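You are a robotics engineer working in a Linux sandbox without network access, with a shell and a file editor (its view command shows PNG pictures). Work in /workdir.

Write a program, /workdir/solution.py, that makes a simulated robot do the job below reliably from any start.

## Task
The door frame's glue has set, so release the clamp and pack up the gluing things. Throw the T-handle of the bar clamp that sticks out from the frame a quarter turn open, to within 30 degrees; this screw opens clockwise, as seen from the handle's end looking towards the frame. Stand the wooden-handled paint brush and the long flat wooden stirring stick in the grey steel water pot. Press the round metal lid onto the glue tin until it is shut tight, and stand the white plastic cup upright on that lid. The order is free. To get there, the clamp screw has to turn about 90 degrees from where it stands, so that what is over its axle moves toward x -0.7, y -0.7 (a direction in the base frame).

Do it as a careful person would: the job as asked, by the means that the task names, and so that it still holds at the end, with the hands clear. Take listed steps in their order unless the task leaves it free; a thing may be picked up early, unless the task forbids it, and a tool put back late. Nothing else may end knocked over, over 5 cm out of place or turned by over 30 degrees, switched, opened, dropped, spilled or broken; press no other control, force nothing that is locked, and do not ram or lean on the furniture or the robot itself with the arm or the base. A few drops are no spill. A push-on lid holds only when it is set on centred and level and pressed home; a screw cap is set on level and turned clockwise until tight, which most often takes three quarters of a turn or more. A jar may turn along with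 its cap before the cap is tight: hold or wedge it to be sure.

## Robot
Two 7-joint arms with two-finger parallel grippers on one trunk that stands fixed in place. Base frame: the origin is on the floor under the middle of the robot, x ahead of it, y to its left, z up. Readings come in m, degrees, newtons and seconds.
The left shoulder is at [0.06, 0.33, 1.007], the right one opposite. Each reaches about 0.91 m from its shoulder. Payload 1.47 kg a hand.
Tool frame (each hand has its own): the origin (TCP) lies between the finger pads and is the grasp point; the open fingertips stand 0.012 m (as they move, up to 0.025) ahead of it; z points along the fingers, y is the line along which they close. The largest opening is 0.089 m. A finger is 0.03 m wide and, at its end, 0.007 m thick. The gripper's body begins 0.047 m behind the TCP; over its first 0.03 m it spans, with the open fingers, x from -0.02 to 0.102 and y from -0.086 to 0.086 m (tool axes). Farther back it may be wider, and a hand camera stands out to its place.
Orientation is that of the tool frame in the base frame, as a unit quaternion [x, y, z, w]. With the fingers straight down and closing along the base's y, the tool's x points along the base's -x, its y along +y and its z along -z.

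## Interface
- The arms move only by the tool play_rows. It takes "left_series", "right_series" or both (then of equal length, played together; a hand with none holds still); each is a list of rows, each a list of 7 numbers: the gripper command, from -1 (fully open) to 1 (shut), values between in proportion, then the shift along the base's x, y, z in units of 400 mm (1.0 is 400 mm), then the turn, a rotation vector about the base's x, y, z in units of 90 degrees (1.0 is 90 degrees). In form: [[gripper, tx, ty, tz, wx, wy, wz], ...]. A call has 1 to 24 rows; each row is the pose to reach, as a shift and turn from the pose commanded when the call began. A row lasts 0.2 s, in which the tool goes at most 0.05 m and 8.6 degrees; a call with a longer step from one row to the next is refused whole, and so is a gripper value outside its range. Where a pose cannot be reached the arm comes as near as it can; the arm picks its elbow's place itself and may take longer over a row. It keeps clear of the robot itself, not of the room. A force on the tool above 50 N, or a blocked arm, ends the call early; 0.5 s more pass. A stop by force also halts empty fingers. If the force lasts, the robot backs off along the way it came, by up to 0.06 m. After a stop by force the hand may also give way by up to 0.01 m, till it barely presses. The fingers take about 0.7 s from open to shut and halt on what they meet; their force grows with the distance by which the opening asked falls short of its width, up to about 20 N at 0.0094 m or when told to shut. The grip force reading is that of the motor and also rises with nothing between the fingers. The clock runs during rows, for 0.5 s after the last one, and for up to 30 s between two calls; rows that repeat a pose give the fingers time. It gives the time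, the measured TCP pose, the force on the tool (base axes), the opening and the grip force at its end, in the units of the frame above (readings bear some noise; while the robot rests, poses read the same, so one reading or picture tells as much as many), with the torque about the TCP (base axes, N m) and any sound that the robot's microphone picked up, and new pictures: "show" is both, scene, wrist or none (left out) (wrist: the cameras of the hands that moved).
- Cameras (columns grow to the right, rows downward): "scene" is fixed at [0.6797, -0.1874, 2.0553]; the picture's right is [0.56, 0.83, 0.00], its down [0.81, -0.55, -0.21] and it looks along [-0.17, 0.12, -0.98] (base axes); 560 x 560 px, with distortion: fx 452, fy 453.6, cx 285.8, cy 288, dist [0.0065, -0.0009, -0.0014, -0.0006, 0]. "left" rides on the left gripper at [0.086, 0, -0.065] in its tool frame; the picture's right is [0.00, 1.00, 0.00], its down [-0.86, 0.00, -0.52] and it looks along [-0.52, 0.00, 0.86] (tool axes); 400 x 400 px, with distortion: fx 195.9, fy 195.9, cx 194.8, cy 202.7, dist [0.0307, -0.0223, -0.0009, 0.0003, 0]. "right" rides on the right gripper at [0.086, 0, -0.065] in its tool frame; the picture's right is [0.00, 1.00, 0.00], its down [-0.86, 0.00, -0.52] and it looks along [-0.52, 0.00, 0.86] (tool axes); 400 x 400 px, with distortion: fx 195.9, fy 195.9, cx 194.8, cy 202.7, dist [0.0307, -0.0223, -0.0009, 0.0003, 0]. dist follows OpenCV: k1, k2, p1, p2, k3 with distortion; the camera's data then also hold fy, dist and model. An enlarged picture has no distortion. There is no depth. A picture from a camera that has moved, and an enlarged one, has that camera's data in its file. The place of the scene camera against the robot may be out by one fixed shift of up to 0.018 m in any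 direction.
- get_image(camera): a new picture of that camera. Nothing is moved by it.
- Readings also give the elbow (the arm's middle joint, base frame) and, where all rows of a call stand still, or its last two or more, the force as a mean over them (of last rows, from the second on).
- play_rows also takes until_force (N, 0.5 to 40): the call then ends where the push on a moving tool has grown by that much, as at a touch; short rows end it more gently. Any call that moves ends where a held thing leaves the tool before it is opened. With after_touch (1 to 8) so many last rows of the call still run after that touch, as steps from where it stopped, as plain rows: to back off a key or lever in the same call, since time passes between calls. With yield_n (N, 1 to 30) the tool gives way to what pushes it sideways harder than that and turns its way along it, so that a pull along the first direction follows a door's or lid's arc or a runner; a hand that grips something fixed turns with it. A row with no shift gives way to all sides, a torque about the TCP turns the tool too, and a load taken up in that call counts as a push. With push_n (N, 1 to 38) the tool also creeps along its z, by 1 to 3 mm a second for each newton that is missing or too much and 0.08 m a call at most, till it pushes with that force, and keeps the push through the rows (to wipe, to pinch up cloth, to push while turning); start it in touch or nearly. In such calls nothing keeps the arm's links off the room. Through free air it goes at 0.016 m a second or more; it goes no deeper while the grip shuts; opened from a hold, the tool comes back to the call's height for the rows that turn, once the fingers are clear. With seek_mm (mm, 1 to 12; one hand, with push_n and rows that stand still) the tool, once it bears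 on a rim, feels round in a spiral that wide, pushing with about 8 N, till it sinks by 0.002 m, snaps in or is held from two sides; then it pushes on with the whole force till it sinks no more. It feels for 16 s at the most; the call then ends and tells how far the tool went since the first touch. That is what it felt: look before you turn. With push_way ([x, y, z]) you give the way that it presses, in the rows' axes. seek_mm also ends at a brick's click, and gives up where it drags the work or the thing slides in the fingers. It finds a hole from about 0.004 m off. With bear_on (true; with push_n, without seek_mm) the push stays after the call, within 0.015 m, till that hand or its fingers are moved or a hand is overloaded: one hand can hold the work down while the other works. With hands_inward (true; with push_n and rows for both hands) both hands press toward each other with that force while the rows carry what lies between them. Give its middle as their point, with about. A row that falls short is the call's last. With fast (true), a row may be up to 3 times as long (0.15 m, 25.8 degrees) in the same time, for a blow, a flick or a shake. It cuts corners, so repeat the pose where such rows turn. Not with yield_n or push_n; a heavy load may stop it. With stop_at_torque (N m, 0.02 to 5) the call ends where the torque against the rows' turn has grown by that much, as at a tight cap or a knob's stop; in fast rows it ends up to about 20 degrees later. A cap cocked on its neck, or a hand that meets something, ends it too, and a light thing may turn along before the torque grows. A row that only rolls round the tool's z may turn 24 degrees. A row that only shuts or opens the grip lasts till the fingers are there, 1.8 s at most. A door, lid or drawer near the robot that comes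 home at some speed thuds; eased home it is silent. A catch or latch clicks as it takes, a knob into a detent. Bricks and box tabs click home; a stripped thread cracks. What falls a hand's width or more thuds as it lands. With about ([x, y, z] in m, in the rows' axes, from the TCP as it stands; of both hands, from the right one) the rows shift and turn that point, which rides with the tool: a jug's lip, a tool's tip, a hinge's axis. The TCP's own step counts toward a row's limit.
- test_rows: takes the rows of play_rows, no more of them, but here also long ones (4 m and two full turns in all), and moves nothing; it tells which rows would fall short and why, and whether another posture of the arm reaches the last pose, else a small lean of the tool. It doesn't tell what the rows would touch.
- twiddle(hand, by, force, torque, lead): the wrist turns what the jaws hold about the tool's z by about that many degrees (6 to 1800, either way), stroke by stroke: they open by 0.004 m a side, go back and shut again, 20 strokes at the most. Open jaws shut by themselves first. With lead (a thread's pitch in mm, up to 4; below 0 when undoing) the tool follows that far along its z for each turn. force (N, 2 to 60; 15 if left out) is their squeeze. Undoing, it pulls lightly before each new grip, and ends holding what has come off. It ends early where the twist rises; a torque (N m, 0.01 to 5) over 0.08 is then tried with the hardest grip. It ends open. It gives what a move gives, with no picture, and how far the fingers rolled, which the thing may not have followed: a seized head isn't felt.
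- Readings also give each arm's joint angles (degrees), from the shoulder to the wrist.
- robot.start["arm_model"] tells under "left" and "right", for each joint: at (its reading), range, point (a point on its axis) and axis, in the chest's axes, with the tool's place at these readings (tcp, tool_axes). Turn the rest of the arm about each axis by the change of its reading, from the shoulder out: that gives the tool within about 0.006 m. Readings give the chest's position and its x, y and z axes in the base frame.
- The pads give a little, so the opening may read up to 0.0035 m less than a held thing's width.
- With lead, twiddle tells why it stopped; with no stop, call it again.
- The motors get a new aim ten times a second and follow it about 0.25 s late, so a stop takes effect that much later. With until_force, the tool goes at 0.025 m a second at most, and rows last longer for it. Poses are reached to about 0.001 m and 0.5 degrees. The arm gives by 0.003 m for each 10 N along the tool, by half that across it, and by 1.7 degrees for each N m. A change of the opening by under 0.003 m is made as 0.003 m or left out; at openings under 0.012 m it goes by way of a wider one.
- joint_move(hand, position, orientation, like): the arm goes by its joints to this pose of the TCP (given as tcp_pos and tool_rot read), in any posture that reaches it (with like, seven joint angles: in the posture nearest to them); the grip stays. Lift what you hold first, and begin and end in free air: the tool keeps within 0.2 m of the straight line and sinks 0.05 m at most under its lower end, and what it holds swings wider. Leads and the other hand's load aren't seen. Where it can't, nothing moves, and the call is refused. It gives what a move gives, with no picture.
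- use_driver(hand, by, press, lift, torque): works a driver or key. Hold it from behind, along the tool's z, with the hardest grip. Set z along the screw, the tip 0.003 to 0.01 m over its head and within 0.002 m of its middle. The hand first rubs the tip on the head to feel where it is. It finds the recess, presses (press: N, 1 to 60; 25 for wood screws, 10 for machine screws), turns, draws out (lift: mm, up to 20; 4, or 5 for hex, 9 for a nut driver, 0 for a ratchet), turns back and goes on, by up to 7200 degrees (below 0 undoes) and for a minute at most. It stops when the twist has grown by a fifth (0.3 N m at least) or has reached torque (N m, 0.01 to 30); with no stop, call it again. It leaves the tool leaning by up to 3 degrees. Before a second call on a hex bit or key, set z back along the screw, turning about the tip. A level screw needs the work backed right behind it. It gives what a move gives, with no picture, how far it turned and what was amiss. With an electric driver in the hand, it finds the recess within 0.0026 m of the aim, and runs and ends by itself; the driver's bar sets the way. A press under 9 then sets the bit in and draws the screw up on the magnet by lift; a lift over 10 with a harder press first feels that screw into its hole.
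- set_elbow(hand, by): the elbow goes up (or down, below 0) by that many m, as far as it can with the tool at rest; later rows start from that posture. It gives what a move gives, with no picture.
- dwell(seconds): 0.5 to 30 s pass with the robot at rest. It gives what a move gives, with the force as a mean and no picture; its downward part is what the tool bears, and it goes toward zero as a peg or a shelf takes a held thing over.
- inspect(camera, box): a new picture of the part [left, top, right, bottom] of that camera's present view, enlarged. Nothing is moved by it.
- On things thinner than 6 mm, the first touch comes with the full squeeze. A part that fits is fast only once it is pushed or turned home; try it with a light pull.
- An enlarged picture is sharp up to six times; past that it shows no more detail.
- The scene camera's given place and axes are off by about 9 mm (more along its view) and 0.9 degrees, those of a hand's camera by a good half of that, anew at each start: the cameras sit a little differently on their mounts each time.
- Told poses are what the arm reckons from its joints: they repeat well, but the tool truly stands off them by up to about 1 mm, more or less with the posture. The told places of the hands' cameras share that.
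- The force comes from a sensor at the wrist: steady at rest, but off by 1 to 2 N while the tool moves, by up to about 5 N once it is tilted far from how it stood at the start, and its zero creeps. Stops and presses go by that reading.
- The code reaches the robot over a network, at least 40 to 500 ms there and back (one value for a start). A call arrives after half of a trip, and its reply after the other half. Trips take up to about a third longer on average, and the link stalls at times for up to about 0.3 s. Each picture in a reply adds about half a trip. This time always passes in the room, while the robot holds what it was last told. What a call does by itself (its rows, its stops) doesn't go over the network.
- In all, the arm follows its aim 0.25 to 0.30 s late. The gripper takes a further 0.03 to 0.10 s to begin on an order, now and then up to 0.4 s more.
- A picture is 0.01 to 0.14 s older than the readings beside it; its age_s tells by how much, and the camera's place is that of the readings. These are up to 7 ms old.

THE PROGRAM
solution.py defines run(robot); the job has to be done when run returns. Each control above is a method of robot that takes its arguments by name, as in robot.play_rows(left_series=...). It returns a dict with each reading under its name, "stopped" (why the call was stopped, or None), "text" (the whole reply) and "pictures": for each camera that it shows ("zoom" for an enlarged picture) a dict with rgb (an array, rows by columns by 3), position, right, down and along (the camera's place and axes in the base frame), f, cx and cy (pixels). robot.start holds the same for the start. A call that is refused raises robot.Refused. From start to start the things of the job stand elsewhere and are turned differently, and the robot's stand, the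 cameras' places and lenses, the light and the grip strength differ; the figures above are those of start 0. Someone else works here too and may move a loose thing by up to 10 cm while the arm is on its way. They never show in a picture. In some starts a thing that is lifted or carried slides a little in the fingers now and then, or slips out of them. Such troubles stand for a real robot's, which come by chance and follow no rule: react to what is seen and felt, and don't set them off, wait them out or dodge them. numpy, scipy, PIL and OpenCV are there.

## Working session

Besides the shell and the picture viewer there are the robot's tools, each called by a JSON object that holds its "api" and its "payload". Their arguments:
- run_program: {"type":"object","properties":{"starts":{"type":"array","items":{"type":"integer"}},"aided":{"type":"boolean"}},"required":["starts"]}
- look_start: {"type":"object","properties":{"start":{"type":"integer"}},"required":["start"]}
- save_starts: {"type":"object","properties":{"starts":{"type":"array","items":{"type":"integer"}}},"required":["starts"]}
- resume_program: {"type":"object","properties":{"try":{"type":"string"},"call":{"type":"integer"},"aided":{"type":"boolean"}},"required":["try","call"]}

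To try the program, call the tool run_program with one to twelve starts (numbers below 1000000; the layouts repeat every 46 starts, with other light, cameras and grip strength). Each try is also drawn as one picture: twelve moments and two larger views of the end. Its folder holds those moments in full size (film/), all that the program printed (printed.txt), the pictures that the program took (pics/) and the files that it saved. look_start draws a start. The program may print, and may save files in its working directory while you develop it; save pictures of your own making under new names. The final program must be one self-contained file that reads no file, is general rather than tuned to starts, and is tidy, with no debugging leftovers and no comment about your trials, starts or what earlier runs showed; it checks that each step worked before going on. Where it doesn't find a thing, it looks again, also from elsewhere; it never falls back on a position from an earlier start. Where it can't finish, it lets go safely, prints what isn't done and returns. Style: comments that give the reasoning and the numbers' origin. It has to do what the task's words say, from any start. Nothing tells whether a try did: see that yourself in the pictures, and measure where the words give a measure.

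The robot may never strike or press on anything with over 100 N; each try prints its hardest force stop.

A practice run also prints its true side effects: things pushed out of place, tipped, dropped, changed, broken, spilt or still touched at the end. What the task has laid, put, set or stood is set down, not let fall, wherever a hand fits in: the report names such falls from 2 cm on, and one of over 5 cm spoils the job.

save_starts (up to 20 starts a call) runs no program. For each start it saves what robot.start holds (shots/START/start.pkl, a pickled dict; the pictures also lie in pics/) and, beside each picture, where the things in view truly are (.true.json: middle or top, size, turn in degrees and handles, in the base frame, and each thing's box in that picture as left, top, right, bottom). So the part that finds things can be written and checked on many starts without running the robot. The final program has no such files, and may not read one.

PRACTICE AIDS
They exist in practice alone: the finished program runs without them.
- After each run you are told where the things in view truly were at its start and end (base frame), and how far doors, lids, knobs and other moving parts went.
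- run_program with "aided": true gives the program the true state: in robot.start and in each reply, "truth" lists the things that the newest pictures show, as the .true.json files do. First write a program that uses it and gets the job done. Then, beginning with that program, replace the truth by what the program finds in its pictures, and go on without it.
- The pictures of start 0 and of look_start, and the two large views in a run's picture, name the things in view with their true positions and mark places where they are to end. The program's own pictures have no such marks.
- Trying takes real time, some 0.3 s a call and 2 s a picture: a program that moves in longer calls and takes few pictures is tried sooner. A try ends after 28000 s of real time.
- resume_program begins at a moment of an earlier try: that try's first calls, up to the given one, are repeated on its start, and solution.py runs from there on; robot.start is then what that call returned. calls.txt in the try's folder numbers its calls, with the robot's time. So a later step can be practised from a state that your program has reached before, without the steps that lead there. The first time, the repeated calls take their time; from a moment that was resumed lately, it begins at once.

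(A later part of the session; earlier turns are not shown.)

```bash
cd /workdir; cat src/e_job.py
```

```text
# ------------------------------------------------------------------------------------ the job

PARK = np.array([-110.0, -35.0, 0.0, 115.0, 0.0, 100.0, 0.0])    # folded high, out to its own side
AZIMUTHS = range(0, 360, 20)
# What is looked at, how the hand is turned from pointing straight out, and from how far.
CALIBRATION_VIEWS = (("pot", 90, 0.22), ("tin", -90, 0.22), ("cup", 0, 0.24), ("tin", 90, 0.3), ("lid", 0, 0.3))
DRAG_OPENING = 0.02     # two fingertips side by side keep what they drag from spinning
OVERHANG = 0.030        # of the lid over the frame's edge: a good bite, its middle still 25 mm in
AWKWARD, HOPELESS = 4.5, 9.0    # costs of a grasp: a gap of millimetres and a joint near its limit; no way
CUP_GRIP = 0.071        # 5 mm under the rim's width: the thin cup gives and is held with about 8 N
CUP_HOLD = 0.006        # it is held this far under its rim
FROM_BASE = 120.0       # a hand tilted so far from the cup's axis only gets at its middle, 5 mm narrower
TRIES = 12              # for each step; a thing may slip out of the fingers several times running


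@dataclass
class Rod:
    """The brush or the stick.  Its own frame: x toward the end that goes down, z out of its face."""
    half_length: float
    half_width: float
    thickness: float
    grips: dict         # where it may be held (along x from its middle): its width there
    widths: tuple       # the limits of the opening when the fingers hold it
    opening: float      # of the fingers as they come down around it
    either_end: bool    # whether it may stand on either end

    def lying(self, thing):
        """Its own frame when it lies on the bench."""
        return pose(at_height(thing.place, BENCH + self.thickness / 2), turn(thing.azimuth * UP))

    def line(self, thing):
        """Points on the bench under its middle line."""
        return at_height(thing.place, BENCH) + np.outer(np.linspace(-1, 1, 13), self.half_length * thing.along)


RODS = {"brush": Rod(0.111, 0.026, 0.017, {-0.06: 0.028, -0.045: 0.024}, (0.015, 0.036), 0.05, False),
        "stick": Rod(0.151, 0.0105, 0.008, {-0.07: 0.02, -0.035: 0.02, -0.105: 0.02, 0.0: 0.02},
                     (0.005, 0.026), 0.042, True)}
STEPS = {"handle": "open the clamp", "lid": "press the lid onto the tin", "cup": "stand the cup on the lid",
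         "brush": "stand the brush in the pot", "stick": "stand the stick in the pot"}


def fingertips_at(point, azimuth, tilt, opening):
    """The tool's pose at which the fingertips just touch a level face at this point."""
    tool = hand_pose(point, azimuth, tilt)
    corner = (FINGER_HALF - 0.001) * abs(np.sin(np.radians(tilt)))      # the tips' edges are bevelled
    return shifted(backed(tool, tip_ahead(opening)), corner * UP)


def cup_grasp(cup, azimuth, tilt, roll):
    """The tool's pose to hold the cup however it lies, from the angles that the hand would have if it stood.

    The hand stops 8 mm short of the axis, so that the lower finger clears the bench when it is rolled.
    """
    tipped = {"": 0.0, "fallen": 90.0 - CUP_SLOPE, "upturned": 180.0}[cup.state]
    middle = cup.place - (cup.state != "fallen") * CUP_HEIGHT / 2 * UP
    own = pose(middle, turn(cup.azimuth * UP) @ turn([0, tipped, 0]))
    return backed(own @ hand_pose((tilt < FROM_BASE) * (CUP_HEIGHT / 2 - CUP_HOLD) * UP, azimuth, tilt, roll), 0.008)


def rod_grasp(rod, thing, end, grip, pitch):
    """The tool's pose to take a lying rod at, and the rod's own frame.

    The fingers point toward one end (1 or -1) by pitch, and the camera is on that end's side.  If
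    that end goes down, the hand is above its grip once the rod is upright, and keeps the foot in view.
    """
    azimuth = thing.azimuth + 180.0 * (end < 0)
    frame = rod.lying(replace(thing, azimuth=azimuth) if rod.either_end else thing)
    # Tilted, the fingers cover the rod best about 9 mm behind the middle of their tips.
    point = at_height(thing.place, BENCH) + grip * frame[:3, 0] + 0.009 * min(pitch / 30, 1) * flat(azimuth)
    return fingertips_at(point, azimuth, pitch, rod.grips[grip]), frame


def rod_balls(rod, held):
    """Balls that cover a rod, in the tool frame; held is the rod's pose in that frame."""
    radius = max(rod.thickness / 2, 0.008)
    side = max(rod.half_width - radius, 0.0)
    points = np.unique([[x, y * side * (x > 0), 0.0] for y in (-1, 1)
                        for x in np.linspace(radius - rod.half_length, rod.half_length - radius, 9)], axis=0)
    return np.column_stack([apply(held, points), np.full(len(points), radius)])


class Job:
    """The steps of the job, and what is known of the room and of how far the work has got."""

    def __init__(self, robot):
        self.arms = [Arm(robot, "right"), Arm(robot, "left")]
        self.eyes = Eyes(robot, self.arms)
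        self.things = self.eyes.things
        self.clutter, self.hidden_clutter = [], []      # as the scene camera sees it, and where that is blind
        self.done, self.unseen = set(), set()
        self.scene = None           # the last survey's picture
        self.before = {}            # for each rod that has left its place, the picture from before that
        self.begun, self.failed = [], []        # first poses of the ways begun in this step, and of failed ones
        self.pot_side = None        # azimuth from the pot to the hand that stood the first rod in it
        # A refused picture or a fit that breaks down is mended like any trouble, by a new look.
        self.mishaps = Trouble, robot.Refused, ValueError

    # -------------------------------------------------------------------- the room and planning

    def thing_solid(self, name):
        """The room that a thing takes up, as it lies or as its step has left it."""
        thing, done = self.things[name], name in self.done
        if name == "handle":        # while it is unsure how the bar stands, both ways count
            return Solid(thing.place, AXLE + 0.012 + BAR_HALF, 0.012, thing.azimuth, (0.01, BAR_HALF * (not done)))
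        if name in RODS and done:       # it leans somewhere over the pot
            return Solid(self.things["pot"].place - 0.02 * thing.along, POT_FLOOR + 2 * RODS[name].half_length, 0.035,
                         thing.azimuth, (0.02, 0.0) if name == "brush" else (0.09, 0.06))
        if name in RODS:
            halves = RODS[name].half_length, RODS[name].half_width
            return Solid(thing.place, thing.place[2], 0.0, thing.azimuth, halves)
        if thing.state == "fallen":     # the cup, which is as long as it is wide; its rim is 43 mm over its middle
            return Solid(thing.place, thing.place[2] + 0.043, 0.0, thing.azimuth, (CUP_RADIUS, CUP_RADIUS))
        radius = {"tin": TIN_RADIUS, "lid": LID_RADIUS, "cup": CUP_RADIUS, "pot": POT_RADIUS}[name]
        return Solid(thing.place, thing.place[2], radius)

    def solids(self, arm, without=()):
        """What this arm has to keep clear of, while the other one is parked."""
        other = self.arms[1 - self.arms.index(arm)]
        solids = {"plate": Solid(np.array([0.01, 0.0]), 0.745, halves=(0.14, 0.42)),
                  "mast": Solid(np.array([-0.05, 0.0]), 2.0, 0.05),
                  "other arm": Solid(other.chain.shoulder, 1.4, 0.16)}
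        if other.parked:
            solids["other hand"] = Solid((other.chain.shoulder + other.place) / 2, 1.5, 0.25)
        if "frame" not in self.things:      # nothing seen yet: stay over all that a bench may hold
            return {**solids, "bench": Solid(np.zeros(2), 1.0, halves=(2.0, 2.0))}
        solids.update(bench_solids(self.things["frame"]))
        solids.update({f"clutter {count}": solid for count, solid in enumerate(self.clutter + self.hidden_clutter)})
        solids.update({name: self.thing_solid(name) for name in self.things if name != "frame"})
        return {name: solid for name, solid in solids.items() if name not in without}

    def park(self, arm):
        """Fold the arm out of the other one's way and out of the scene camera's view of the things."""
        if not arm.parked:
            arm.travel(PARK, self.solids(arm))
            arm.parked = True

    def rate(self, ways, opening, touched=(), without=(), arm=None):
        """The ways that can be gone, best first.  Calling in the other arm costs a little."""
        rated = []
        for each in ([arm] if arm else self.arms) if ways else ():
            extra = 0.0 if each is self.arms[0] else 1.5
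            rated += [replace(way, cost=way.cost + extra)
                      for way in rate_ways(each, ways, self.solids(each, without), opening, touched)]
        return sorted(rated, key=lambda way: way.cost)

    def begin(self, ways, opening, touched=(), without=(), arm=None):
        """Take an arm to the first pose of the best way that the robot agrees to, and return it."""
        def cost(way):      # to come again from within 0.1 m and about 25 degrees of a failure costs more
            return way.cost + sum(np.abs((way.poses[0] - each) * [1, 1, 1, 4]).max() < 0.4 for each in self.failed)

        refusal = "no way within reach"
        for way in sorted(self.rate(ways, opening, touched, without, arm), key=cost)[:6]:
            arm = way.arm
            self.park(self.arms[1 - self.arms.index(arm)])
            if opening != arm.opening:
                arm.grip(opening)
            try:
                arm.travel(way.posture, self.solids(arm, without if arm.taken else ()), way.poses[0])
            except NoRoute as trouble:
                refusal = str(trouble)
                continue
            if arm.can_go(way.poses[1:]):
                self.begun.append(way.poses[0])
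                return way
        raise NoRoute(refusal)

    def approach(self, name, make_way, choices, opening, touched=(), without=(), arm=None):
        """Bring a hand to a way's second pose, close by a thing that two looks in a row show at rest.

        make_way(thing, *choice) lays a way out.  It is laid out again after each look; if the
        thing is no longer about where the plan had it, the planning begins again.
        """
        choices = list(choices)
        for _ in range(4):
            planned = self.things[name]
            ways = [replace(make_way(planned, *choice), note=choice) for choice in choices]
            way = self.begin(ways, opening, touched, without, arm)
            for looks in range(5):
                last, thing = self.things[name], self.eyes.look(way.arm, name)
                if apart(thing.place, planned.place) > 0.02 or abs(wrap(thing.azimuth - planned.azimuth)) > 8:
                    break
                way = replace(way, poses=make_way(thing, *way.note).poses)
                way.arm.move(way.poses[1])
                if looks and apart(thing.place, last.place) < 0.004:
                    return way
            way.arm.move(way.poses[0])
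        raise Trouble(f"the {name} does not stay in one place")

    # ------------------------------------------------------------------------------ looking round

    def view(self, target, azimuths=AZIMUTHS, distance=0.28):
        """A picture from a hand's camera over the target, as steep as can be; None if out of reach."""
        arm, target, ways = self.arms[0], at_height(target, TIN_TOP), []
        for azimuth, lean in product(azimuths, (-30, -15, 0, 15, 30)):
            sight = hand_pose(target, azimuth, lean)[:3, 2]
            axes = hand_pose(target, azimuth, lean + CAMERA_LEAN)[:3, :3]
            ways.append(Way([pose(target - distance * sight - axes @ CAMERA_PLACE, axes)], (lean / 20) ** 2))
        try:
            self.begin(ways, FULL_OPEN, arm=arm)
        except NoRoute:
            return None
        return self.eyes.picture(arm)

    def locate(self, name, scene):
        """Find a thing in the scene picture, or else with a hand's camera from several places."""
        def seen_in(picture):
            on_tin = name in self.things and name != "tin" and self.things[name].place[2] > TIN_TOP
            return picture and (on_tin and self.eyes.follow(name, picture) or self.eyes.find(name, picture))

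        centre, reach = self.eyes.region(name)
        targets = [self.things[name].place] if name in self.things else []
        targets += [centre] + [centre + 0.45 * reach * flat(azimuth) for azimuth in (0, 90, 180, 270)]
        if seen_in(scene) or any(seen_in(self.view(target)) for target in targets):
            return True
        self.unseen.add(name)
        return False

    def survey(self):
        """With the arms out of the way, see where everything is and whether what was done still holds."""
        for arm in self.arms:
            self.park(arm)
        scene, things = self.eyes.picture(), self.things
        self.scene, self.unseen = scene, set()
        for name in ("frame", "handle"):
            if name not in things and not self.locate(name, scene) and name == "frame":
                raise Trouble("the door frame is not to be seen")
        # What stands on top hides what is under it, and has gone along if the tin was moved.
        for name, under in (("cup", ("lid", "tin")), ("lid", ("tin",)), ("tin", ())):
            last = things.get(name)
            if self.locate(name, scene) and under and things[name].place[2] > TIN_TOP:
                if last and last.place[2] > TIN_TOP and apart(things[name].place, last.place) > 0.02:
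                    for each in under:
                        things[each] = Thing(things[each].place + at_height(things[name].place - last.place, 0.0))
                break
            if name not in self.unseen:
                self.done.discard(name)
        if self.done & set(RODS):       # they hide part of its rim, so it may go unnoticed where it was
            self.eyes.find("pot", scene)
        else:
            self.locate("pot", scene)
        for name in RODS:
            stands = name in self.before and "pot" in things and self.eyes.stands(name, self.before[name], scene)
            if not (stands and name in self.done) and self.locate(name, scene):
                self.done.discard(name)
            elif stands:        # it may also have slipped out of the fingers into the pot
                self.done.add(name)
                self.unseen.discard(name)
            if name not in self.done:       # else the other rod, once in the pot, could pass for it
                self.before.pop(name, None)
        self.clutter = self.clutter_in(scene)

    def clutter_in(self, picture):
        frame = bench_solids(self.things["frame"])
        known = [self.thing_solid(name) for name in self.things if name != "frame"]
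        return self.eyes.clutter(picture, known + [frame["stile"], frame["rail"]])

    def calibrate(self):
        """Look at the round things from several sides and heights, to learn how the cameras really sit.

        These views also show the clutter that lies where the scene camera is blind.
        """
        arm, views = self.arms[0], []
< truncated lines 266-674 >
...e(lines).min(-1) for solid in solids]) - RODS[name].half_width

    def on_bench(self, lines):
        """Whether all of a line lies safely inside the bench's front edge."""
        frame = self.things["frame"]
        return ((lines - frame.place) @ frame.across).max(-1) < -0.01

    def free_spots(self, name, styles):
        """Where the rod could lie in plain view with room around it and be easy to take, and the costs."""
        thing, shoulder = self.things[name], self.arms[0].chain.shoulder
        grid = level_grid(self.eyes.region(name)[0], np.arange(-0.3, 0.31, 0.05)).reshape(-1, 3)
        # Between 0.35 and 0.7 m from the shoulder the hand can be turned most freely.
        spots = [Thing(at_height(place, thing.place[2]), azimuth) for place in grid
                 if 0.35 < apart(place, shoulder) < 0.7 for azimuth in range(0, 360, 30)]
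        lines = np.array([RODS[name].line(spot) for spot in spots])
        gaps = self.gaps(name, lines).min(0)
        free = (gaps > 0.02) & self.on_bench(lines) & np.isfinite(self.scene.tones_at(lines)).all((1, 2))
        costs = 20 * np.maximum(0.07 - gaps, 0) + [3 * apart(spot.place, thing.place) for spot in spots]
        numbers = sorted(np.flatnonzero(free), key=lambda number: costs[number])[:150]
        strains = self.strains(name, styles, [spots[number] for number in numbers])
        return sorted(((costs[number] + strain, spots[number]) for number, strain in zip(numbers, strains)
                       if strain < AWKWARD - 1), key=lambda each: each[0])[:30]

    def lay_rod_anew(self, name, styles, spots):
        """Take the rod in one of these grasps, and lay it down at one of the spots."""
        arm, (held, _) = self.arms[0], self.pick_rod(name, styles)
        way = self.begin(self.ways_onto_bench(name, held, spots), arm.opening, ("bench",), (name,), arm)
        arm.move(shifted(way.poses[1], 0.025 * UP), step=0.02)
        arm.feel(shifted(way.poses[1], -0.006 * UP), 3.0)
        arm.taken, arm.load = None, NO_LOAD
        arm.grip(RODS[name].opening)
        arm.move(way.poses[2], step=0.02)
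        self.survey()

    def drag_rod(self, name, styles, strain):
        """Drag the rod to where it is easier to take than with this strain; tells whether there was a way."""
        rod, thing, shoulder, options = RODS[name], self.things[name], self.arms[0].chain.shoulder, []
        shifts = [length * flat(azimuth) for azimuth, length in product(range(0, 360, 30), (0.05, 0.1))]
        moved = [replace(thing, place=thing.place + shift) for shift in shifts]
        for shift, then in zip(shifts, self.strains(name, styles, moved)):
            swept = rod.line(thing) + np.linspace(0, 1, 9)[:, None, None] * shift
            gaps, firm = self.gaps(name, swept), self.gaps(name, swept, RODS)     # the other rod may give way
            if firm.min() > min(0.015, firm[:, 0].min() - 0.002) and self.on_bench(swept[-1]):
                nearer = apart(thing.place, shoulder) - apart(thing.place + shift, shoulder)
                # A pushed rod may also turn, which swings its ends by up to 5 cm.
                closing = (gaps[:, 0].clip(max=0.05) - gaps.min(1)).max()
                options.append((then + 5 * np.linalg.norm(shift) - 8 * nearer + 40 * max(closing, 0.0), shift))
        options = sorted((each for each in options if each[0] < strain), key=lambda each: each[0])[:12]

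        def presses(seen, places):
            if apart(seen.place, thing.place) > 0.02:
                raise Trouble(f"the {name} has been moved")
            return [(seen.place + along * seen.along, shift, 0.002, cost + 4.0)
                    for (cost, shift), along in product(options, places)]

        def at_middle(seen):
            # Sweeping it squarely from behind is surest.  Where there is no room for that, it is pressed on.
            result = presses(seen, [0.0])
            for cost, shift in options:
                side = np.sign(shift @ thing.across) * thing.across
                if unit(shift) @ side > 0.45:
                    behind = at_height(seen.place, BENCH) - (rod.half_width + FINGER_HALF + 0.005) * side
                    result.append((behind, shift + 0.007 * side, -0.002, cost + 4.0 * (1 - unit(shift) @ side)))
            return result

        def at_ends(seen):      # all that can be reached of a rod that lies very far out
            return presses(seen, (0.03 - rod.half_length, rod.half_length - 0.03))

        # With the fingertips side by side along the rod, it does not spin.  Turned by 45 degrees from
        # that they still bear on the stick, and the brush is wide enough for any direction.
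        for strokes, skew in ((at_middle, 15), (at_ends, 45)):
            try:
                self.drag(name, strokes, [azimuth for azimuth in range(-180, 180, 15)
                                          if name == "brush" or abs(abs(azimuth) - 90) <= skew])
                return True
            except NoRoute:
                pass
        return False

    def lay_brush_flat(self):
        """Nudge a brush that stands on its narrow side over, toward the side that has more room.

        The fingertips pass 33 mm over the bench at the ferrule; the brush tips after 11 mm, and
        comes to lie about 34 mm aside.  Where they have no room there, bristles or handle will do.
        """
        places = ((0.03, 0.033, 0.0), (0.085, 0.033, 2.0), (-0.075, 0.014, 5.0))    # along it, height, cost

        def strokes(brush):
            result = []
            for side, (along, height, cost) in product((brush.across, -brush.across), places):
                fallen = RODS["brush"].line(brush) + 0.034 * side
                behind = at_height(brush.place, BENCH) + along * brush.along - (FINGER_HALF + 0.016) * side
                cost += 100 * max(0.03 - self.gaps("brush", fallen).min(), 0.0) + 5 * (not self.on_bench(fallen))
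                result.append((behind, 0.034 * side, -height, cost))
            return result
        self.drag("brush", strokes, range(0, 360, 15))

    def lay_stick_flat(self, arm):
        """Roll the hand that has gripped the stick on its edge, and let go; tells whether there was a way.

        From 21 degrees on the stick sinks onto its face.  A mere nudge would slide it along upright.
        """
        stick, ways = self.things["stick"], []
        pivot = at_height(backed(arm.pose, -tip_ahead(arm.width))[:3, 3], BENCH)
        for angle in (40, -40, 30, -30):
            # Opened to 20 mm, the lower finger's back is 17 mm from the middle and has to clear the bench.
            rise, axes = 0.017 * abs(np.sin(np.radians(angle))) * UP, turn(angle * stick.along)
            rolled = pose(pivot + rise - axes @ pivot, axes) @ arm.pose
            ways.append(Way([arm.pose, shifted(arm.pose, rise), rolled, backed(rolled, 0.04)], 40 / abs(angle)))
        for way in rate_ways(arm, ways, self.solids(arm, ("stick",)), 0.02, ("bench",), arm.posture)[:1]:
            arm.move(*way.poses[1:3], step=0.01)
            arm.grip(0.02)
            arm.move(way.poses[3], step=0.005)
            return True
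        return False

    def ready_rod(self, name):
        """See to a rod that lies too far out, the wrong way round or too close to other things.

        Gives the grasps in which it can be stood in the pot.
        """
        if name == "brush" and self.things[name].state:
            self.lay_brush_flat()
        styles = self.rod_styles(name)
        for _ in range(4):
            lying = [self.things[name]]
            strain = self.strains(name, styles, lying)[0]
            if strain < AWKWARD:
                break
            spots = self.free_spots(name, styles)
            others = spots and self.rod_styles(name, spots)
            if others and self.strains(name, others, lying)[0] < strain - 1:
                self.lay_rod_anew(name, others, spots)
            elif not self.drag_rod(name, others or styles, strain):
                break
        return styles

    def pick_rod(self, name, styles):
        """Pick the rod up in one of these grasps; gives its pose in the hand, and the grasp's end."""
        rod, arm = RODS[name], self.arms[0]
        way = self.approach(name, lambda thing, *style: self.way_to_rod(name, thing, style, styles[style]),
                            styles, rod.opening, (name, "bench"), arm=arm)
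        self.land(arm, way.poses[2], 0.005)
        arm.move(shifted(arm.pose, 0.0015 * UP))
        arm.grip(0.0)
        if not rod.widths[0] < arm.width < rod.widths[1]:
            raise Trouble(f"the fingers missed the {name}")
        held = np.linalg.inv(arm.pose) @ rod_grasp(rod, self.things[name], *way.note)[1]
        held[1, 3] = 0.0        # the fingers have centred it
        if arm.width < 0.013:       # the stick stands on its edge; held so, it barely fits in beside the brush
            if self.lay_stick_flat(arm):
                raise Trouble("the stick stood on its edge and had to be turned over")
            held = shifted(held, 0.006 * held[:3, 2])       # its middle is 6 mm higher
        self.before[name] = self.scene
        self.lift(arm, 0.04, rod.opening)
        arm.load = rod_balls(rod, held)
        self.rise(arm, name)
        return held, way.note[0]

    def stand_in_pot(self, name):
        """Pick the rod up, lower it by feel to the pot's floor, lean it on the rim and let go."""
        if name == "brush" and not {"stick"} & (self.done | self.unseen):
            # Once the brush stands, it may bar the way to a stick that lies far out.
            self.ready_rod("stick")
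        rod, arm, (held, end) = RODS[name], self.arms[0], self.pick_rod(name, self.ready_rod(name))
        # A rod that has pivoted unseen between the pads misses toward the hand, or away from it.
        for nudge in (0.0, -0.009, 0.009, -0.018, 0.0):
            held = self.eyes.in_hand(arm, name, held, end)
            arm.load = rod_balls(rod, held)
            way = self.begin(self.ways_into_pot(name, held), arm.opening, ("pot", "bench", "brush"), (name,), arm)
            if self.eyes.moved("pot"):
                continue
            held = self.eyes.in_hand(arm, name, held, end)
            poses = next(each for each in self.ways_into_pot(name, held, nudge) if each.note == way.note).poses
            arm.move(poses[1], step=0.02)
            arm.feel(shifted(poses[2], -0.035 * UP), 1.5)
            if 0.005 < arm.place[2] - poses[2][2, 3] < 0.06:        # well under the rim: ease the other rod aside
                arm.feel(shifted(poses[2], -0.004 * UP), 3.0)
            high = arm.place[2] - poses[2][2, 3]
            # The bench feels like the pot's floor, so it is seen to that the rod has not been turned aside.
            foot = apply(arm.pose @ self.eyes.in_hand(arm, name, held, end), np.array([[rod.half_length, 0, 0]]))[0]
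            inside = apart(foot, self.things["pot"].place) < POT_RADIUS + 0.005 and not self.eyes.moved("pot")
            # 3 cm short of the floor its foot is still 6 cm deep in the pot; it is wedged by the other rod.
            if inside and high < 0.03:
                break
            arm.move(poses[1], poses[0], step=0.02)
        else:
            raise Trouble(f"the {name} does not go down into the pot")
        arm.feel(shifted(poses[3], (arm.pose - poses[2])[:3, 3]), 1.5)
        arm.taken, arm.load = None, NO_LOAD
        arm.grip(0.045)
        self.done.add(name)
        self.pot_side = way.note if self.pot_side is None else self.pot_side
        self.things[name] = Thing(self.things["pot"].place, way.note)
        arm.move(*poses[4:], step=0.02)

    # ------------------------------------------------------------------------- all of the steps

    def withdraw(self, arm):
        """Draw the hand back from whatever it is at: along the fingers, then up, as far as the arm can."""
        for goal in (backed(arm.pose, 0.05), shifted(backed(arm.pose, 0.06), 0.07 * UP)):
            try:
                arm.move(goal, step=0.02)
            except Trouble:
                pass

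    def put_back(self, arm):
        """Set what is still in the hand down where it was taken from, and let go."""
        way = arm.taken
        if arm.holds():
            try:
                arm.move(shifted(arm.pose, np.clip(1.12 - arm.place[2], 0.0, 0.13) * UP), step=0.02)
                arm.travel(way.posture, self.solids(arm, RODS), way.poses[0])
                arm.feel(shifted(way.poses[1], -0.005 * UP), 2.0)
            except Trouble as trouble:
                print(f"  could not put it back: {trouble}")
        arm.taken, arm.load = None, NO_LOAD
        arm.grip(way.note)

    def let_go(self):
        """Leave the hands empty and clear of whatever they were at."""
        for arm in self.arms:
            if arm.taken:
                self.put_back(arm)
            if not arm.parked:
                if arm.holds():
                    arm.grip(min(arm.width + 0.015, FULL_OPEN))
                self.withdraw(arm)

    def attempt(self, name, *actions):
        """Do the actions; after trouble, tell of it and get the hands clear.  Tells whether all went well."""
        self.begun = []
        try:
            for action in actions:
                action()
            return True
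        except self.mishaps as trouble:
            print(f"{name}: {trouble}")
        self.failed += self.begun[-1:]
        try:
            self.let_go()
        except self.mishaps as trouble:
            print(f"{name}: while drawing back: {trouble}")
        return False

    def work(self):
        """Take the first step that is open and can be done, look the bench over, and so on."""
        steps = {"handle": (self.open_clamp, ()), "lid": (self.shut_tin, ("tin",)), "cup": (self.stack_cup, ("lid",)),
                 "brush": (lambda: self.stand_in_pot("brush"), ("pot",)),
                 "stick": (lambda: self.stand_in_pot("stick"), ("pot",))}
        tries = dict.fromkeys(steps, 0)
        if not any(self.attempt("looking round", self.survey, self.calibrate) for _ in range(3)):
            return
        while True:
            ready = [name for name, (_, needs) in steps.items()
                     if name not in self.done and tries[name] < TRIES and (name != "cup" or "lid" in self.done)
                     and {name, *needs} <= set(self.things) - self.unseen]
            if not ready:
                return
            name = ready[0]
            tries[name] += 1
            if self.attempt(name, steps[name][0]):
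                self.done.add(name)
            if not any(self.attempt("looking round", self.survey) for _ in range(3)):
                return


def run(robot):
    """Do the job, and tell of whatever is left undone."""
    job = Job(robot)
    job.work()
    for name, step in STEPS.items():
        if name not in job.done:
            print(f"Not done: {step}.")
        elif name in job.unseen:
            print(f"Done, but not seen to hold at the end: {step}.")
```

```bash
cd /workdir; sed -n 264,480p src/e_job.py
```

```text
        """
        arm, views = self.arms[0], []
        names = [name for name in ("lid", "tin", "cup", "pot") if name in self.things]
        for name, side, distance in CALIBRATION_VIEWS:
            if name in names:
                target = self.things[name].place
                azimuths = bearing(target - arm.chain.shoulder) + side + np.array([0, -20, 20])
                picture = self.view(target, azimuths, distance)
                if picture:
                    views.append(picture)
                    for each in names:
                        self.eyes.follow(each, picture, 0.06)
        self.eyes.calibrate()
        # The last view shows the frame's corner from close by, where the lid will be slid over its edge.
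        close = self.eyes.follow("frame", self.eyes.picture(arm), 0.06)
        self.park(arm)
        for name in ("handle",) if close else ("frame", "handle"):
            self.eyes.find(name, self.eyes.picture())
        self.survey()
        for picture in views:
            picture.set_right(self.eyes.mounts[arm.side])
            self.hidden_clutter += [solid for solid in self.clutter_in(picture)
                                    if np.isnan(self.scene.tones_at(solid.centre[None, None])).any()]

    # ---------------------------------------------------------------------- touching and holding

    def land(self, arm, goal, slack, force=2.0):
        """Lower the hand till it touches, which should be at the goal; returns how much higher it was."""
        if arm.place[2] > goal[2, 3] + slack + 0.006:
            arm.move(shifted(goal, (slack + 0.004) * UP), step=0.02)
        if not arm.feel(shifted(goal, -slack * UP), force):
            raise Trouble("the hand met nothing where it should have touched")
        high = arm.place[2] - goal[2, 3]
        if high > slack:
            raise Trouble("the hand touched something too early")
        return high

    def lift(self, arm, height, opening):
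        """Lift what has been gripped, noting how to put it back should the rest go wrong."""
        arm.taken = way = Way([shifted(arm.pose, height * UP), arm.pose], note=opening, posture=arm.posture)
        arm.move(way.poses[0], step=0.01)
        way.posture = arm.posture
        if not arm.holds():
            raise Trouble("it slipped out of the fingers")

    def rise(self, arm, name):
        """Raise a lifted thing straight up, unless the arm is too stretched for that or a tall thing is close by."""
        exits = [Way([arm.pose, shifted(arm.pose, 0.07 * UP + aside)], 10 * np.linalg.norm(aside), arm.load)
                 for aside in [np.zeros(3)] + [0.03 * flat(azimuth) for azimuth in range(0, 360, 45)]]
        exits = rate_ways(arm, exits, self.solids(arm, (name,)), arm.width, posture=arm.posture) or exits
        arm.move(exits[0].poses[1], step=0.02)

    def drag(self, name, strokes, azimuths):
        """Slide a flat thing along with the fingertips, by the cheapest stroke that can be made.

        strokes(thing) lists them: where to touch down, the shift, how much deeper than the first
        touch to go, and the cost.  The hand's azimuths count from the thing's own.
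        """
        def make_way(thing, number, azimuth, tilt):
            (point, shift, depth, cost), azimuth = strokes(thing)[number], thing.azimuth + azimuth
            if depth > 0 and tilt:      # tilted fingers press with the corners on the hand's side
                point = point + 0.013 * np.cos(np.radians(tilt)) * flat(azimuth)
            start = fingertips_at(point, azimuth, tilt, DRAG_OPENING)
            lifted = shifted(start, shift + 0.035 * UP)
            return Way([shifted(backed(start, 0.09), 0.02 * UP), shifted(start, 0.035 * UP), start,
                        shifted(start, shift), lifted, backed(lifted, 0.07)], cost + (tilt / 30) ** 2)

        choices = product(range(len(strokes(self.things[name]))), azimuths, (0, 15, 30, 45, 55))
        way = self.approach(name, make_way, choices, DRAG_OPENING,
                            (name, "bench") + ("stile", "rail", "tin") * (name == "lid"))
        arm, thing = way.arm, self.things[name]
        _, shift, depth, _ = strokes(thing)[way.note[0]]
        start = shifted(way.poses[2], (self.land(arm, way.poses[2], 0.005) - depth) * UP)
        arm.push(start, shifted(start, shift), step=0.006)
        arm.move(*way.poses[4:])
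        top = BENCH + THICKNESS[name] if thing.state else thing.place[2]
        self.things[name] = Thing(at_height(thing.place + shift, top), thing.azimuth)
        self.eyes.look(arm, name)

    # -------------------------------------------------------------------------------- the clamp

    def open_clamp(self):
        """Push one end of the T-handle down and round with the shut fingers; about 2 N turn it.

        The handle's azimuth points along the screw to the frame.  Seen that way the screw opens
        clockwise, so the end on the right has to go down.  The hand leans to that side, the more so
        the farther the bar has turned, which keeps it clear of the end that rises.
        """
        def on_bar(handle, angle, lean, aside, roll, gap=0.0):
            tilt = lean + (50.0 - lean) * angle / 90.0
            spoke = turn(angle * handle.along) @ -handle.across
            face = np.cross(spoke, handle.along)
            corner = 0.007 * abs(np.sin(np.radians(tilt - angle)))      # a fingertip is 7 mm thick
            point = handle.place + 0.062 * spoke + (BAR_RADIUS + corner + gap) * face
            tool = hand_pose(point, handle.azimuth + 90, tilt, roll) @ pose(np.zeros(3), turn([0, aside, 0]))
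            return backed(tool, tip_ahead(0.0))

        def make_way(handle, *style):
            arc = [on_bar(handle, angle, *style) for angle in (0, 30, 60, 90)]
            away = shifted(arc[-1], -0.03 * handle.across)
            return Way([on_bar(handle, 0, *style, 0.13), on_bar(handle, 0, *style, 0.06), *arc,
                        away, shifted(away, 0.17 * UP)], abs(style[1]) / 25)

        styles = product((10, 30), (0, -15, 15, -30, 30), (90, -90))
        way = self.begin([replace(make_way(self.things["handle"], *style), note=style) for style in styles],
                         0.0, without=("handle",))
        arm = way.arm
        for pushes in range(4):
            angle = self.eyes.bar_angle(arm)
            handle = self.things["handle"]
            if abs(angle - 90) < 20:        # the angle is seen to within 10 degrees, and 30 are allowed
                return
            if not -25 < angle < 90 or pushes == 3:
                break
            # The bar may be a little higher than it looks, and the fingers have to start above it.
            angle -= 10
            arm.move(on_bar(handle, angle, *way.note, 0.03))
            arm.push(*(on_bar(handle, each, *way.note) for each in np.linspace(angle, 91, 10)))
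            arm.move(*make_way(handle, *way.note).poses[-2:])
        raise Trouble(f"the clamp's handle stands at {angle:.0f} degrees")

    # ---------------------------------------------------------------------------------- the lid

    def overhang(self, lid):
        """How far the lid lies out over the edge of the frame, or of the bench if it is down there."""
        frame = self.things["frame"]
        edge = 0.0 if lid.place[2] > FRAME else BENCH_MARGIN
        return (lid.place - frame.place) @ frame.across + LID_RADIUS - edge

    def slide_lid_out(self):
        """The lid is too wide for the jaws and too flat to lift: slide it out over the frame's edge."""
        frame = self.things["frame"]

        def strokes(lid):
            along = (lid.place - frame.place) @ frame.along
            wanted = np.clip(along, 0.05, 0.085) if lid.place[2] > FRAME else min(along, -0.09)
            shift = (OVERHANG - self.overhang(lid)) * frame.across + (wanted - along) * frame.along
            # Pressed a little behind its middle it cannot tip over the edge; it creeps back by 8 %.
            return [(lid.place - 0.008 * frame.across, 1.08 * shift, 0.0012, 0.0)]

        for _ in range(4):
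            if abs(self.overhang(self.things["lid"]) - OVERHANG) < 0.006:
                return
            self.drag("lid", strokes, AZIMUTHS)
        raise Trouble("the lid does not slide to the edge")

    def carry_lid(self):
        """Pinch the overhanging part with level fingers and lay the lid on the tin's rim."""
        frame, lid, tin = (self.things[name] for name in ("frame", "lid", "tin"))
        inside = LID_RADIUS - self.overhang(lid)     # from the lid's middle to the edge under it
        ways = []
        for skew, roll, swing in product((0, -10, 10, -20, 20, -30, 30), (90, -90), range(-120, 121, 20)):
            azimuth = frame.azimuth - 90 + skew
            # The lower finger stops 3 mm short of the frame's side, and later 4 mm outside the tin.
            reach = (inside + 0.003 + FINGER_HALF * abs(np.sin(np.radians(skew)))) / np.cos(np.radians(skew))
            pinch = hand_pose(lid.place - LID_THICK / 2 * UP, azimuth, 90, roll)
            pinch = backed(pinch, reach + tip_ahead(0.024))
            laid = hand_pose(tin.place + LID_THICK / 2 * UP, azimuth + swing, 90, roll)
            laid = backed(laid, TIN_RADIUS + 0.004 + tip_ahead(0.018))
            over = shifted(laid, 0.03 * UP)
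            ways.append(Way([shifted(backed(pinch, 0.05), 0.11 * UP), backed(pinch, 0.05), pinch,
                             shifted(pinch, (over[2, 3] - pinch[2, 3]) * UP), over, laid, backed(laid, 0.045),
                             shifted(backed(laid, 0.045), 0.08 * UP)],
                            (skew / 20) ** 2 + abs(swing) / 90, note=reach))
        way = self.begin(ways, 0.024, touched=("stile", "bench", "tin"), without=("lid",))
        arm, pinch, laid = way.arm, way.poses[2], way.poses[5]
        if self.eyes.moved("lid") or self.eyes.moved("tin"):
            raise Trouble("the lid or the tin has been moved")
        arm.move(way.poses[1], backed(pinch, 0.035))
        if arm.feel(pinch, 3.0):
            if apart(arm.place, pinch[:3, 3]) > 0.006:
                raise Trouble("the fingers ran into something beside the lid")
            arm.move(backed(arm.pose, 0.002))
        arm.grip(0.0)
        if not 0.004 < arm.width < 0.012:
            raise Trouble("the fingers missed the lid")
        self.lift(arm, 0.015, 0.024)
        arm.move(*way.poses[3:5], step=0.025)
        self.land(arm, laid, 0.008, 1.5)
        arm.taken = None
        arm.grip(0.018)
        middle = backed(arm.pose, -way.note - tip_ahead(0.024))[:3, 3]
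        self.things["lid"] = Thing(at_height(middle, TIN_TOP + LID_THICK))
        arm.move(backed(arm.pose, 0.045), step=0.01)
        arm.move(way.poses[7])

    def seat_lid(self):
        """Slide the lid over the rim till its plug drops into the opening, which centres it."""
        tin = self.things["tin"]

        def strokes(lid):
            # Pressed behind its middle it stays level.  Once it has dropped in, the fingers slip on.
            toward = unit(at_height(tin.place - lid.place, 0.0))
            return [(lid.place - 0.01 * toward, (1.08 * apart(tin.place, lid.place) + 0.003) * toward, 0.0015, 0.0)]

        for _ in range(4):
            if apart(self.things["lid"].place, tin.place) < 0.004:      # the two are seen to within 2 mm each
                return
            self.drag("lid", strokes, AZIMUTHS)

    def press_lid(self):
        """Press the middle of the lid harder and harder, till it snaps home; tells whether it is shut."""
        def make_way(lid, azimuth):
            touch = fingertips_at(at_height(lid.place, LID_SHUT), azimuth, 0, DRAG_OPENING)
            return Way([shifted(touch, 0.09 * UP), shifted(touch, 0.03 * UP), touch, shifted(touch, -0.005 * UP)])
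        way = self.approach("lid", make_way, product(AZIMUTHS), DRAG_OPENING, touched=("lid", "tin"))
        arm, touch = way.arm, way.poses[2]
        rest = arm.force
        self.land(arm, touch, 0.006)
        for _ in range(24):
            push = arm.force - rest
            # The arm gives sideways as it presses; going with that force keeps the tin from tipping.
            # It gives 0.3 mm a newton, so each step of 2.5 mm adds 8 N at the most.
            arm.push(shifted(arm.aim, 0.0003 * at_height(push, 0.0) - 0.0025 * UP))
            snapped = "snap" in arm.text or "click" in arm.text
            if snapped or (arm.force - rest)[2] > 44.0:     # a push fit takes 45 N at the most
                break
```

```bash
cd /workdir; sed -n 480,676p src/e_job.py
```

```text
                break
        arm.push(shifted(touch, 0.007 * UP))
        high = self.land(arm, touch, 0.006)
        arm.move(way.poses[0])
        # Loose in the opening the lid stands 1 mm higher than shut, and on the rim 3 mm.
        return snapped or high < 0.0008

    def shut_tin(self):
        """Bring the lid onto the tin unless it lies there, centre it and press it home."""
        if self.things["lid"].place[2] < TIN_TOP:
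            self.slide_lid_out()
            self.carry_lid()
        self.seat_lid()
        if not self.press_lid():
            raise Trouble("the lid did not snap home")
        self.things["lid"] = Thing(at_height(self.things["lid"].place, LID_SHUT))

    # ---------------------------------------------------------------------------------- the cup

    def pick_cup(self, arm, grasp, opening):
        """Take the cup lightly, and lift it a little."""
        if arm.feel(grasp, 2.5):
            raise Trouble("a finger met the cup's rim")
        arm.grip(opening)
        if not arm.holds() or arm.width > 0.08:
            raise Trouble("the fingers missed the cup")
        self.lift(arm, 0.03, FULL_OPEN)
        if self.eyes.moved("lid"):
            self.things["tin"] = Thing(at_height(self.things["lid"].place, TIN_TOP))
            raise Trouble("the tin has been moved")

    def carry_cup_level(self):
        """Carry a standing cup straight to over the lid.

        Gives the rest of the way with the cup's goal as its note, or None if there is no such way.
        """
        def make_way(cup, azimuth, tilt, swing):
            grasp = hand_pose(cup.place - CUP_HOLD * UP, azimuth, tilt)
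            placed = hand_pose(goal.place - CUP_HOLD * UP, azimuth + swing, tilt)
            over, lifted = shifted(placed, 0.025 * UP), shifted(grasp, 0.03 * UP)
            # A stretched arm cannot lift straight up, so a far cup comes nearer as it rises.
            share = 1.0 - 0.2 / max(apart(cup.place, goal.place), 0.2)
            high = shifted(grasp, (over - grasp)[:3, 3] * [share, share, 1.0])
            return Way([backed(grasp, 0.13), backed(grasp, 0.07), grasp, lifted, high, over, placed,
                        backed(placed, 0.08), shifted(backed(placed, 0.1), 0.03 * UP)],
                       ((tilt - 35) / 20) ** 2 + abs(swing) / 120)

        goal = Thing(self.things["lid"].place + CUP_HEIGHT * UP)
        try:
            way = self.approach("cup", make_way, product(AZIMUTHS, (20, 35, 45, 55, 62), range(-120, 121, 30)),
                                FULL_OPEN, touched=("cup",))
        except NoRoute:
            return None
        self.pick_cup(way.arm, way.poses[2], CUP_GRIP)
        way.arm.move(*way.poses[4:6], step=0.025)
        return replace(way, poses=way.poses[5:], note=goal)

    def spots_for_cup(self):
        """Where the cup could lie on its side in plain view, with room and easy to take, and the costs."""
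        arm, frame = self.arms[0], self.things["frame"]
        grid = level_grid(self.eyes.region("cup")[0], np.arange(-0.3, 0.31, 0.03)).reshape(-1, 1, 3)
        grid = grid[self.on_bench(grid + 0.1 * frame.across) & np.isfinite(self.scene.tones_at(grid)).all((1, 2)), 0]
        # An open finger is 0.07 m from the axis; 0.55 m from the shoulder the hand can be turned most freely.
        room = np.min([solid.distance(grid) for solid in self.solids(arm, ("cup", "bench")).values()], 0)
        costs = 60 * np.maximum(0.1 - room, 0) + [10 * abs(apart(place, arm.chain.shoulder) - 0.55) for place in grid]
        return [(costs[number], Thing(grid[number] + CUP_AXIS * UP, azimuth, "fallen"))
                for number in np.argsort(costs)[:8] for azimuth in range(0, 360, 45)]

    def carry_cup_turning(self):
        """Take a cup that has tipped over or is hard to get at, and turn it upright over the lid.

        If it can only be taken so that it cannot be stood up, it goes to a spot where it will lie
        handier.  Gives the rest of the way, with the cup's goal as its note.
        """
        def ways_down(goals, *style):
            held = np.linalg.inv(cup_grasp(Thing(np.zeros(3)), 0, *style))
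            load = np.column_stack([apply(held, np.outer([-0.02, -0.05], UP)), [0.043, 0.037]])
            return [Way([shifted(placed, 0.055 * UP), placed, backed(placed, 0.08),
                         shifted(backed(placed, 0.1), 0.03 * UP)], cost, load, goal)
                    for cost, goal in goals for placed in [cup_grasp(goal, 0, *style)]]

        def make_way(cup, azimuth, *style):
            grasp = cup_grasp(cup, azimuth, *style)
            lean = np.degrees(np.arccos(-grasp[2, 2].clip(-1, 1)))
            return Way([backed(grasp, 0.13), backed(grasp, 0.07), grasp, shifted(grasp, 0.03 * UP)],
                       styles[style][0] + (lean / 30) ** 2 + (4 * grasp[2, 1]) ** 2)

        arm, styles, touched = self.arms[0], {}, ("lid", "tin", "bench")
        on_lid = [(0.0, Thing(self.things["lid"].place + CUP_HEIGHT * UP, azimuth)) for azimuth in AZIMUTHS]
        on_bench = [(8.0 + cost, spot) for cost, spot in self.spots_for_cup()]
        for tilt, roll in product(range(10, 146, 15), (0, 180)):
            ways = ways_down(on_lid * (tilt < FROM_BASE) + on_bench, tilt, roll)
            for best in self.rate(ways, FULL_OPEN, touched, ("cup",), arm)[:1]:
                styles[tilt, roll] = best.cost, ways
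        azimuths = range(-30, 31, 10) if self.things["cup"].state == "fallen" else AZIMUTHS
        way = self.approach("cup", make_way, [(azimuth, *style) for azimuth in azimuths for style in styles],
                            FULL_OPEN, without=("cup",), arm=arm)
        self.pick_cup(arm, way.poses[2], CUP_GRIP - 0.005 * (way.note[1] >= FROM_BASE))
        ways = styles[way.note[1:]][1]
        arm.load = ways[0].load
        self.rise(arm, "cup")
        return self.begin(ways, arm.opening, touched, ("cup",), arm)

    def stack_cup(self):
        """Set the cup down by feel on the middle of the lid."""
        def on_lid(cup):
            return cup.place[2] > TIN_TOP and not cup.state and apart(cup.place, self.things["lid"].place) < 0.02

        if on_lid(self.things["cup"]):
            return
        way = None if self.things["cup"].state else self.carry_cup_level()
        way = way or self.carry_cup_turning()
        arm = way.arm
        self.land(arm, way.poses[1], 0.012, 1.5)
        arm.taken, arm.load = None, NO_LOAD
        arm.grip(FULL_OPEN)
        self.things["cup"] = way.note
        arm.move(backed(arm.pose, 0.08), step=0.02)
        if not on_lid(self.eyes.look(arm, "cup")):
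            raise Trouble("the cup does not yet stand on the middle of the lid")
        arm.move(way.poses[3])

    # -------------------------------------------------------------------------- brush and stick

    def ways_into_pot(self, name, held, nudge=0.0):
        """Ways to stand the held rod in the pot, with the hand on any side and nudged toward that side.

        The first rod is leant away from the hand.  That leaves a gap for the second one, whose
        middle is 12 mm to the hand's side at the rim, and 20 mm at the floor.
        """
        rod, pot, ways = RODS[name], self.things["pot"], []
        sides = AZIMUTHS if self.pot_side is None else self.pot_side + np.arange(-30, 31, 15)
        for side in sides:
            toward = flat(side)

            def tool_at(height, lean, aside=0.0):
                foot = at_height(pot.place, height) + (aside + nudge) * toward
                if self.pot_side is not None:
                    foot += (0.02 - 0.09 * (height - POT_FLOOR)) * flat(self.pot_side)
                axes = turn(-lean * np.cross(UP, toward)) @ np.column_stack([-UP, np.cross(toward, -UP), toward])
                return pose(foot - rod.half_length * axes[:, 0], axes) @ np.linalg.inv(held)
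            leant = tool_at(POT_FLOOR + 0.002, 6.0)
            away = shifted(backed(leant, 0.05), 0.02 * toward)
            ways.append(Way([tool_at(POT_TOP + 0.055, 0, 0.06), tool_at(POT_TOP + 0.035, 0), tool_at(POT_FLOOR, 0),
                             leant, away, shifted(away, 0.04 * toward + 0.03 * UP)],
                            0.0 if self.pot_side is None else abs(side - self.pot_side) / 40,
                            rod_balls(rod, held), side))
        return ways

    def ways_onto_bench(self, name, held, spots):
        """Ways to lay the held rod down at any of the spots, each of which comes with its cost."""
        rod, ways = RODS[name], []
        for cost, spot in spots:
            laid = rod.lying(spot) @ np.linalg.inv(held)
            ways.append(Way([shifted(laid, 0.11 * UP), laid, shifted(laid, 0.07 * UP)], cost, rod_balls(rod, held)))
        return ways

    def rod_styles(self, name, spots=None):
        """The grasps (end, place on the rod, pitch) in which it can be stood in the pot, and their costs.

        With spots given, the grasps in which it can be laid down at one of them.
        """
        rod, styles = RODS[name], {}
        ends = (1, -1) if spots and not rod.either_end else (1,)
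        pitches = (55, 45, 30, 15, 0) if spots else (45, 30, 15, 0)
        for end, (rank, grip), pitch in product(ends, enumerate(rod.grips), pitches):
            grasp, frame = rod_grasp(rod, self.things[name], end, grip, pitch)
            held = np.linalg.inv(grasp) @ frame
            ways = self.ways_onto_bench(name, held, spots) if spots else self.ways_into_pot(name, held)
            touched = ("bench",) if spots else ("pot", "bench", "brush")
            for best in self.rate(ways, rod.opening, touched, (name,), self.arms[0])[:1]:
                for each in (1, -1) if rod.either_end else (end,):
                    styles[each, grip, pitch] = best.cost + 0.5 * rank + ((pitch - 30) / 30) ** 2
        if not styles and not spots:
            raise NoRoute(f"no way to stand the {name} in the pot")
        return styles

    def way_to_rod(self, name, thing, style, cost):
        grasp = rod_grasp(RODS[name], thing, *style)[0]
        inward = unit(at_height(self.arms[0].chain.shoulder - thing.place, 0.0))
        return Way([shifted(grasp, 0.11 * UP + 0.03 * inward), shifted(grasp, 0.04 * UP), grasp], cost)

    def strains(self, name, styles, things):
        """For each way that the rod might lie, what its best grasp would cost over an easy one."""
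        easy, result = min(styles.values()), np.full(len(things), HOPELESS)
        ways = [replace(self.way_to_rod(name, thing, style, cost - easy), note=number)
                for number, thing in enumerate(things) for style, cost in styles.items()]
        for way in reversed(self.rate(ways, RODS[name].opening, ("bench",), (name,), self.arms[0])):
            result[way.note] = way.cost
        return result

    def gaps(self, name, lines, without=()):
        """How far the rod would be from each other thing, if it lay on each of these lines."""
        solids = self.solids(self.arms[0], (name, "bench", *without)).values()
        return np.array([solid.distance(lines).min(-1) for solid in solids]) - RODS[name].half_width

    def on_bench(self, lines):
```

{"api": "resume_program", "payload": {"try": "034_start1018", "call": 155, "aided": true}}

```text
start 1018: the program ran to its end; ended at 293 s after 105 calls; force stops 0; side effects: none; picture: runs/035_start1018/film.png
truly, at the start (base frame, m): clamp screw middle [0.495, 0.322, 0.824], turned to -0.0 degrees (shut -5400.0, open 1980.0); paint brush middle [0.652, -0.297, 0.808], turned -115.0 degrees; brush water pot middle [0.466, -0.373, 0.847], turned 121.0 degrees; glue tin middle [0.537, -0.212, 0.869], turned 45.0 degrees; stirring stick middle [0.861, -0.395, 0.804], turned -69.0 degrees; glue cup middle [0.781, -0.168, 0.838], turned 123.0 degrees; tin lid middle [0.665, -0.085, 0.847], turned 45.0 degrees; tape measure middle [0.354, -0.396, 0.833], turned 85.0 degrees
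truly, at the end (base frame, m): clamp screw middle [0.495, 0.322, 0.824], turned to -0.0 degrees (shut -5400.0, open 1980.0); paint brush middle [0.652, -0.297, 0.808], turned -115.0 degrees; brush water pot middle [0.466, -0.373, 0.847], turned 121.0 degrees; glue tin middle [0.537, -0.212, 0.869], turned 45.0 degrees; stirring stick middle [0.861, -0.395, 0.804], turned -69.0 degrees; glue cup middle [0.539, -0.21, 0.98], turned 115.0 degrees; tin lid middle [0.537, -0.212, 0.938], turned 44.0 degrees; sill rail middle [1.051, -0.232, 0.822], turned 135.0 degrees; packing block middle [0.998, -0.648, 0.82], turned 72.0 degrees
truly, parts that move: clamp screw turns from -5400 (shut) to 1980 (open) degrees: -0 at the start, -0 to -0 on the way, -0 at the end; clamp jaw slides from -60 (shut) to 22 (open) mm: -0 at the start, -0 to -0 on the way, -0 at the end
cup: the cup does not yet stand on the middle of the lid
```

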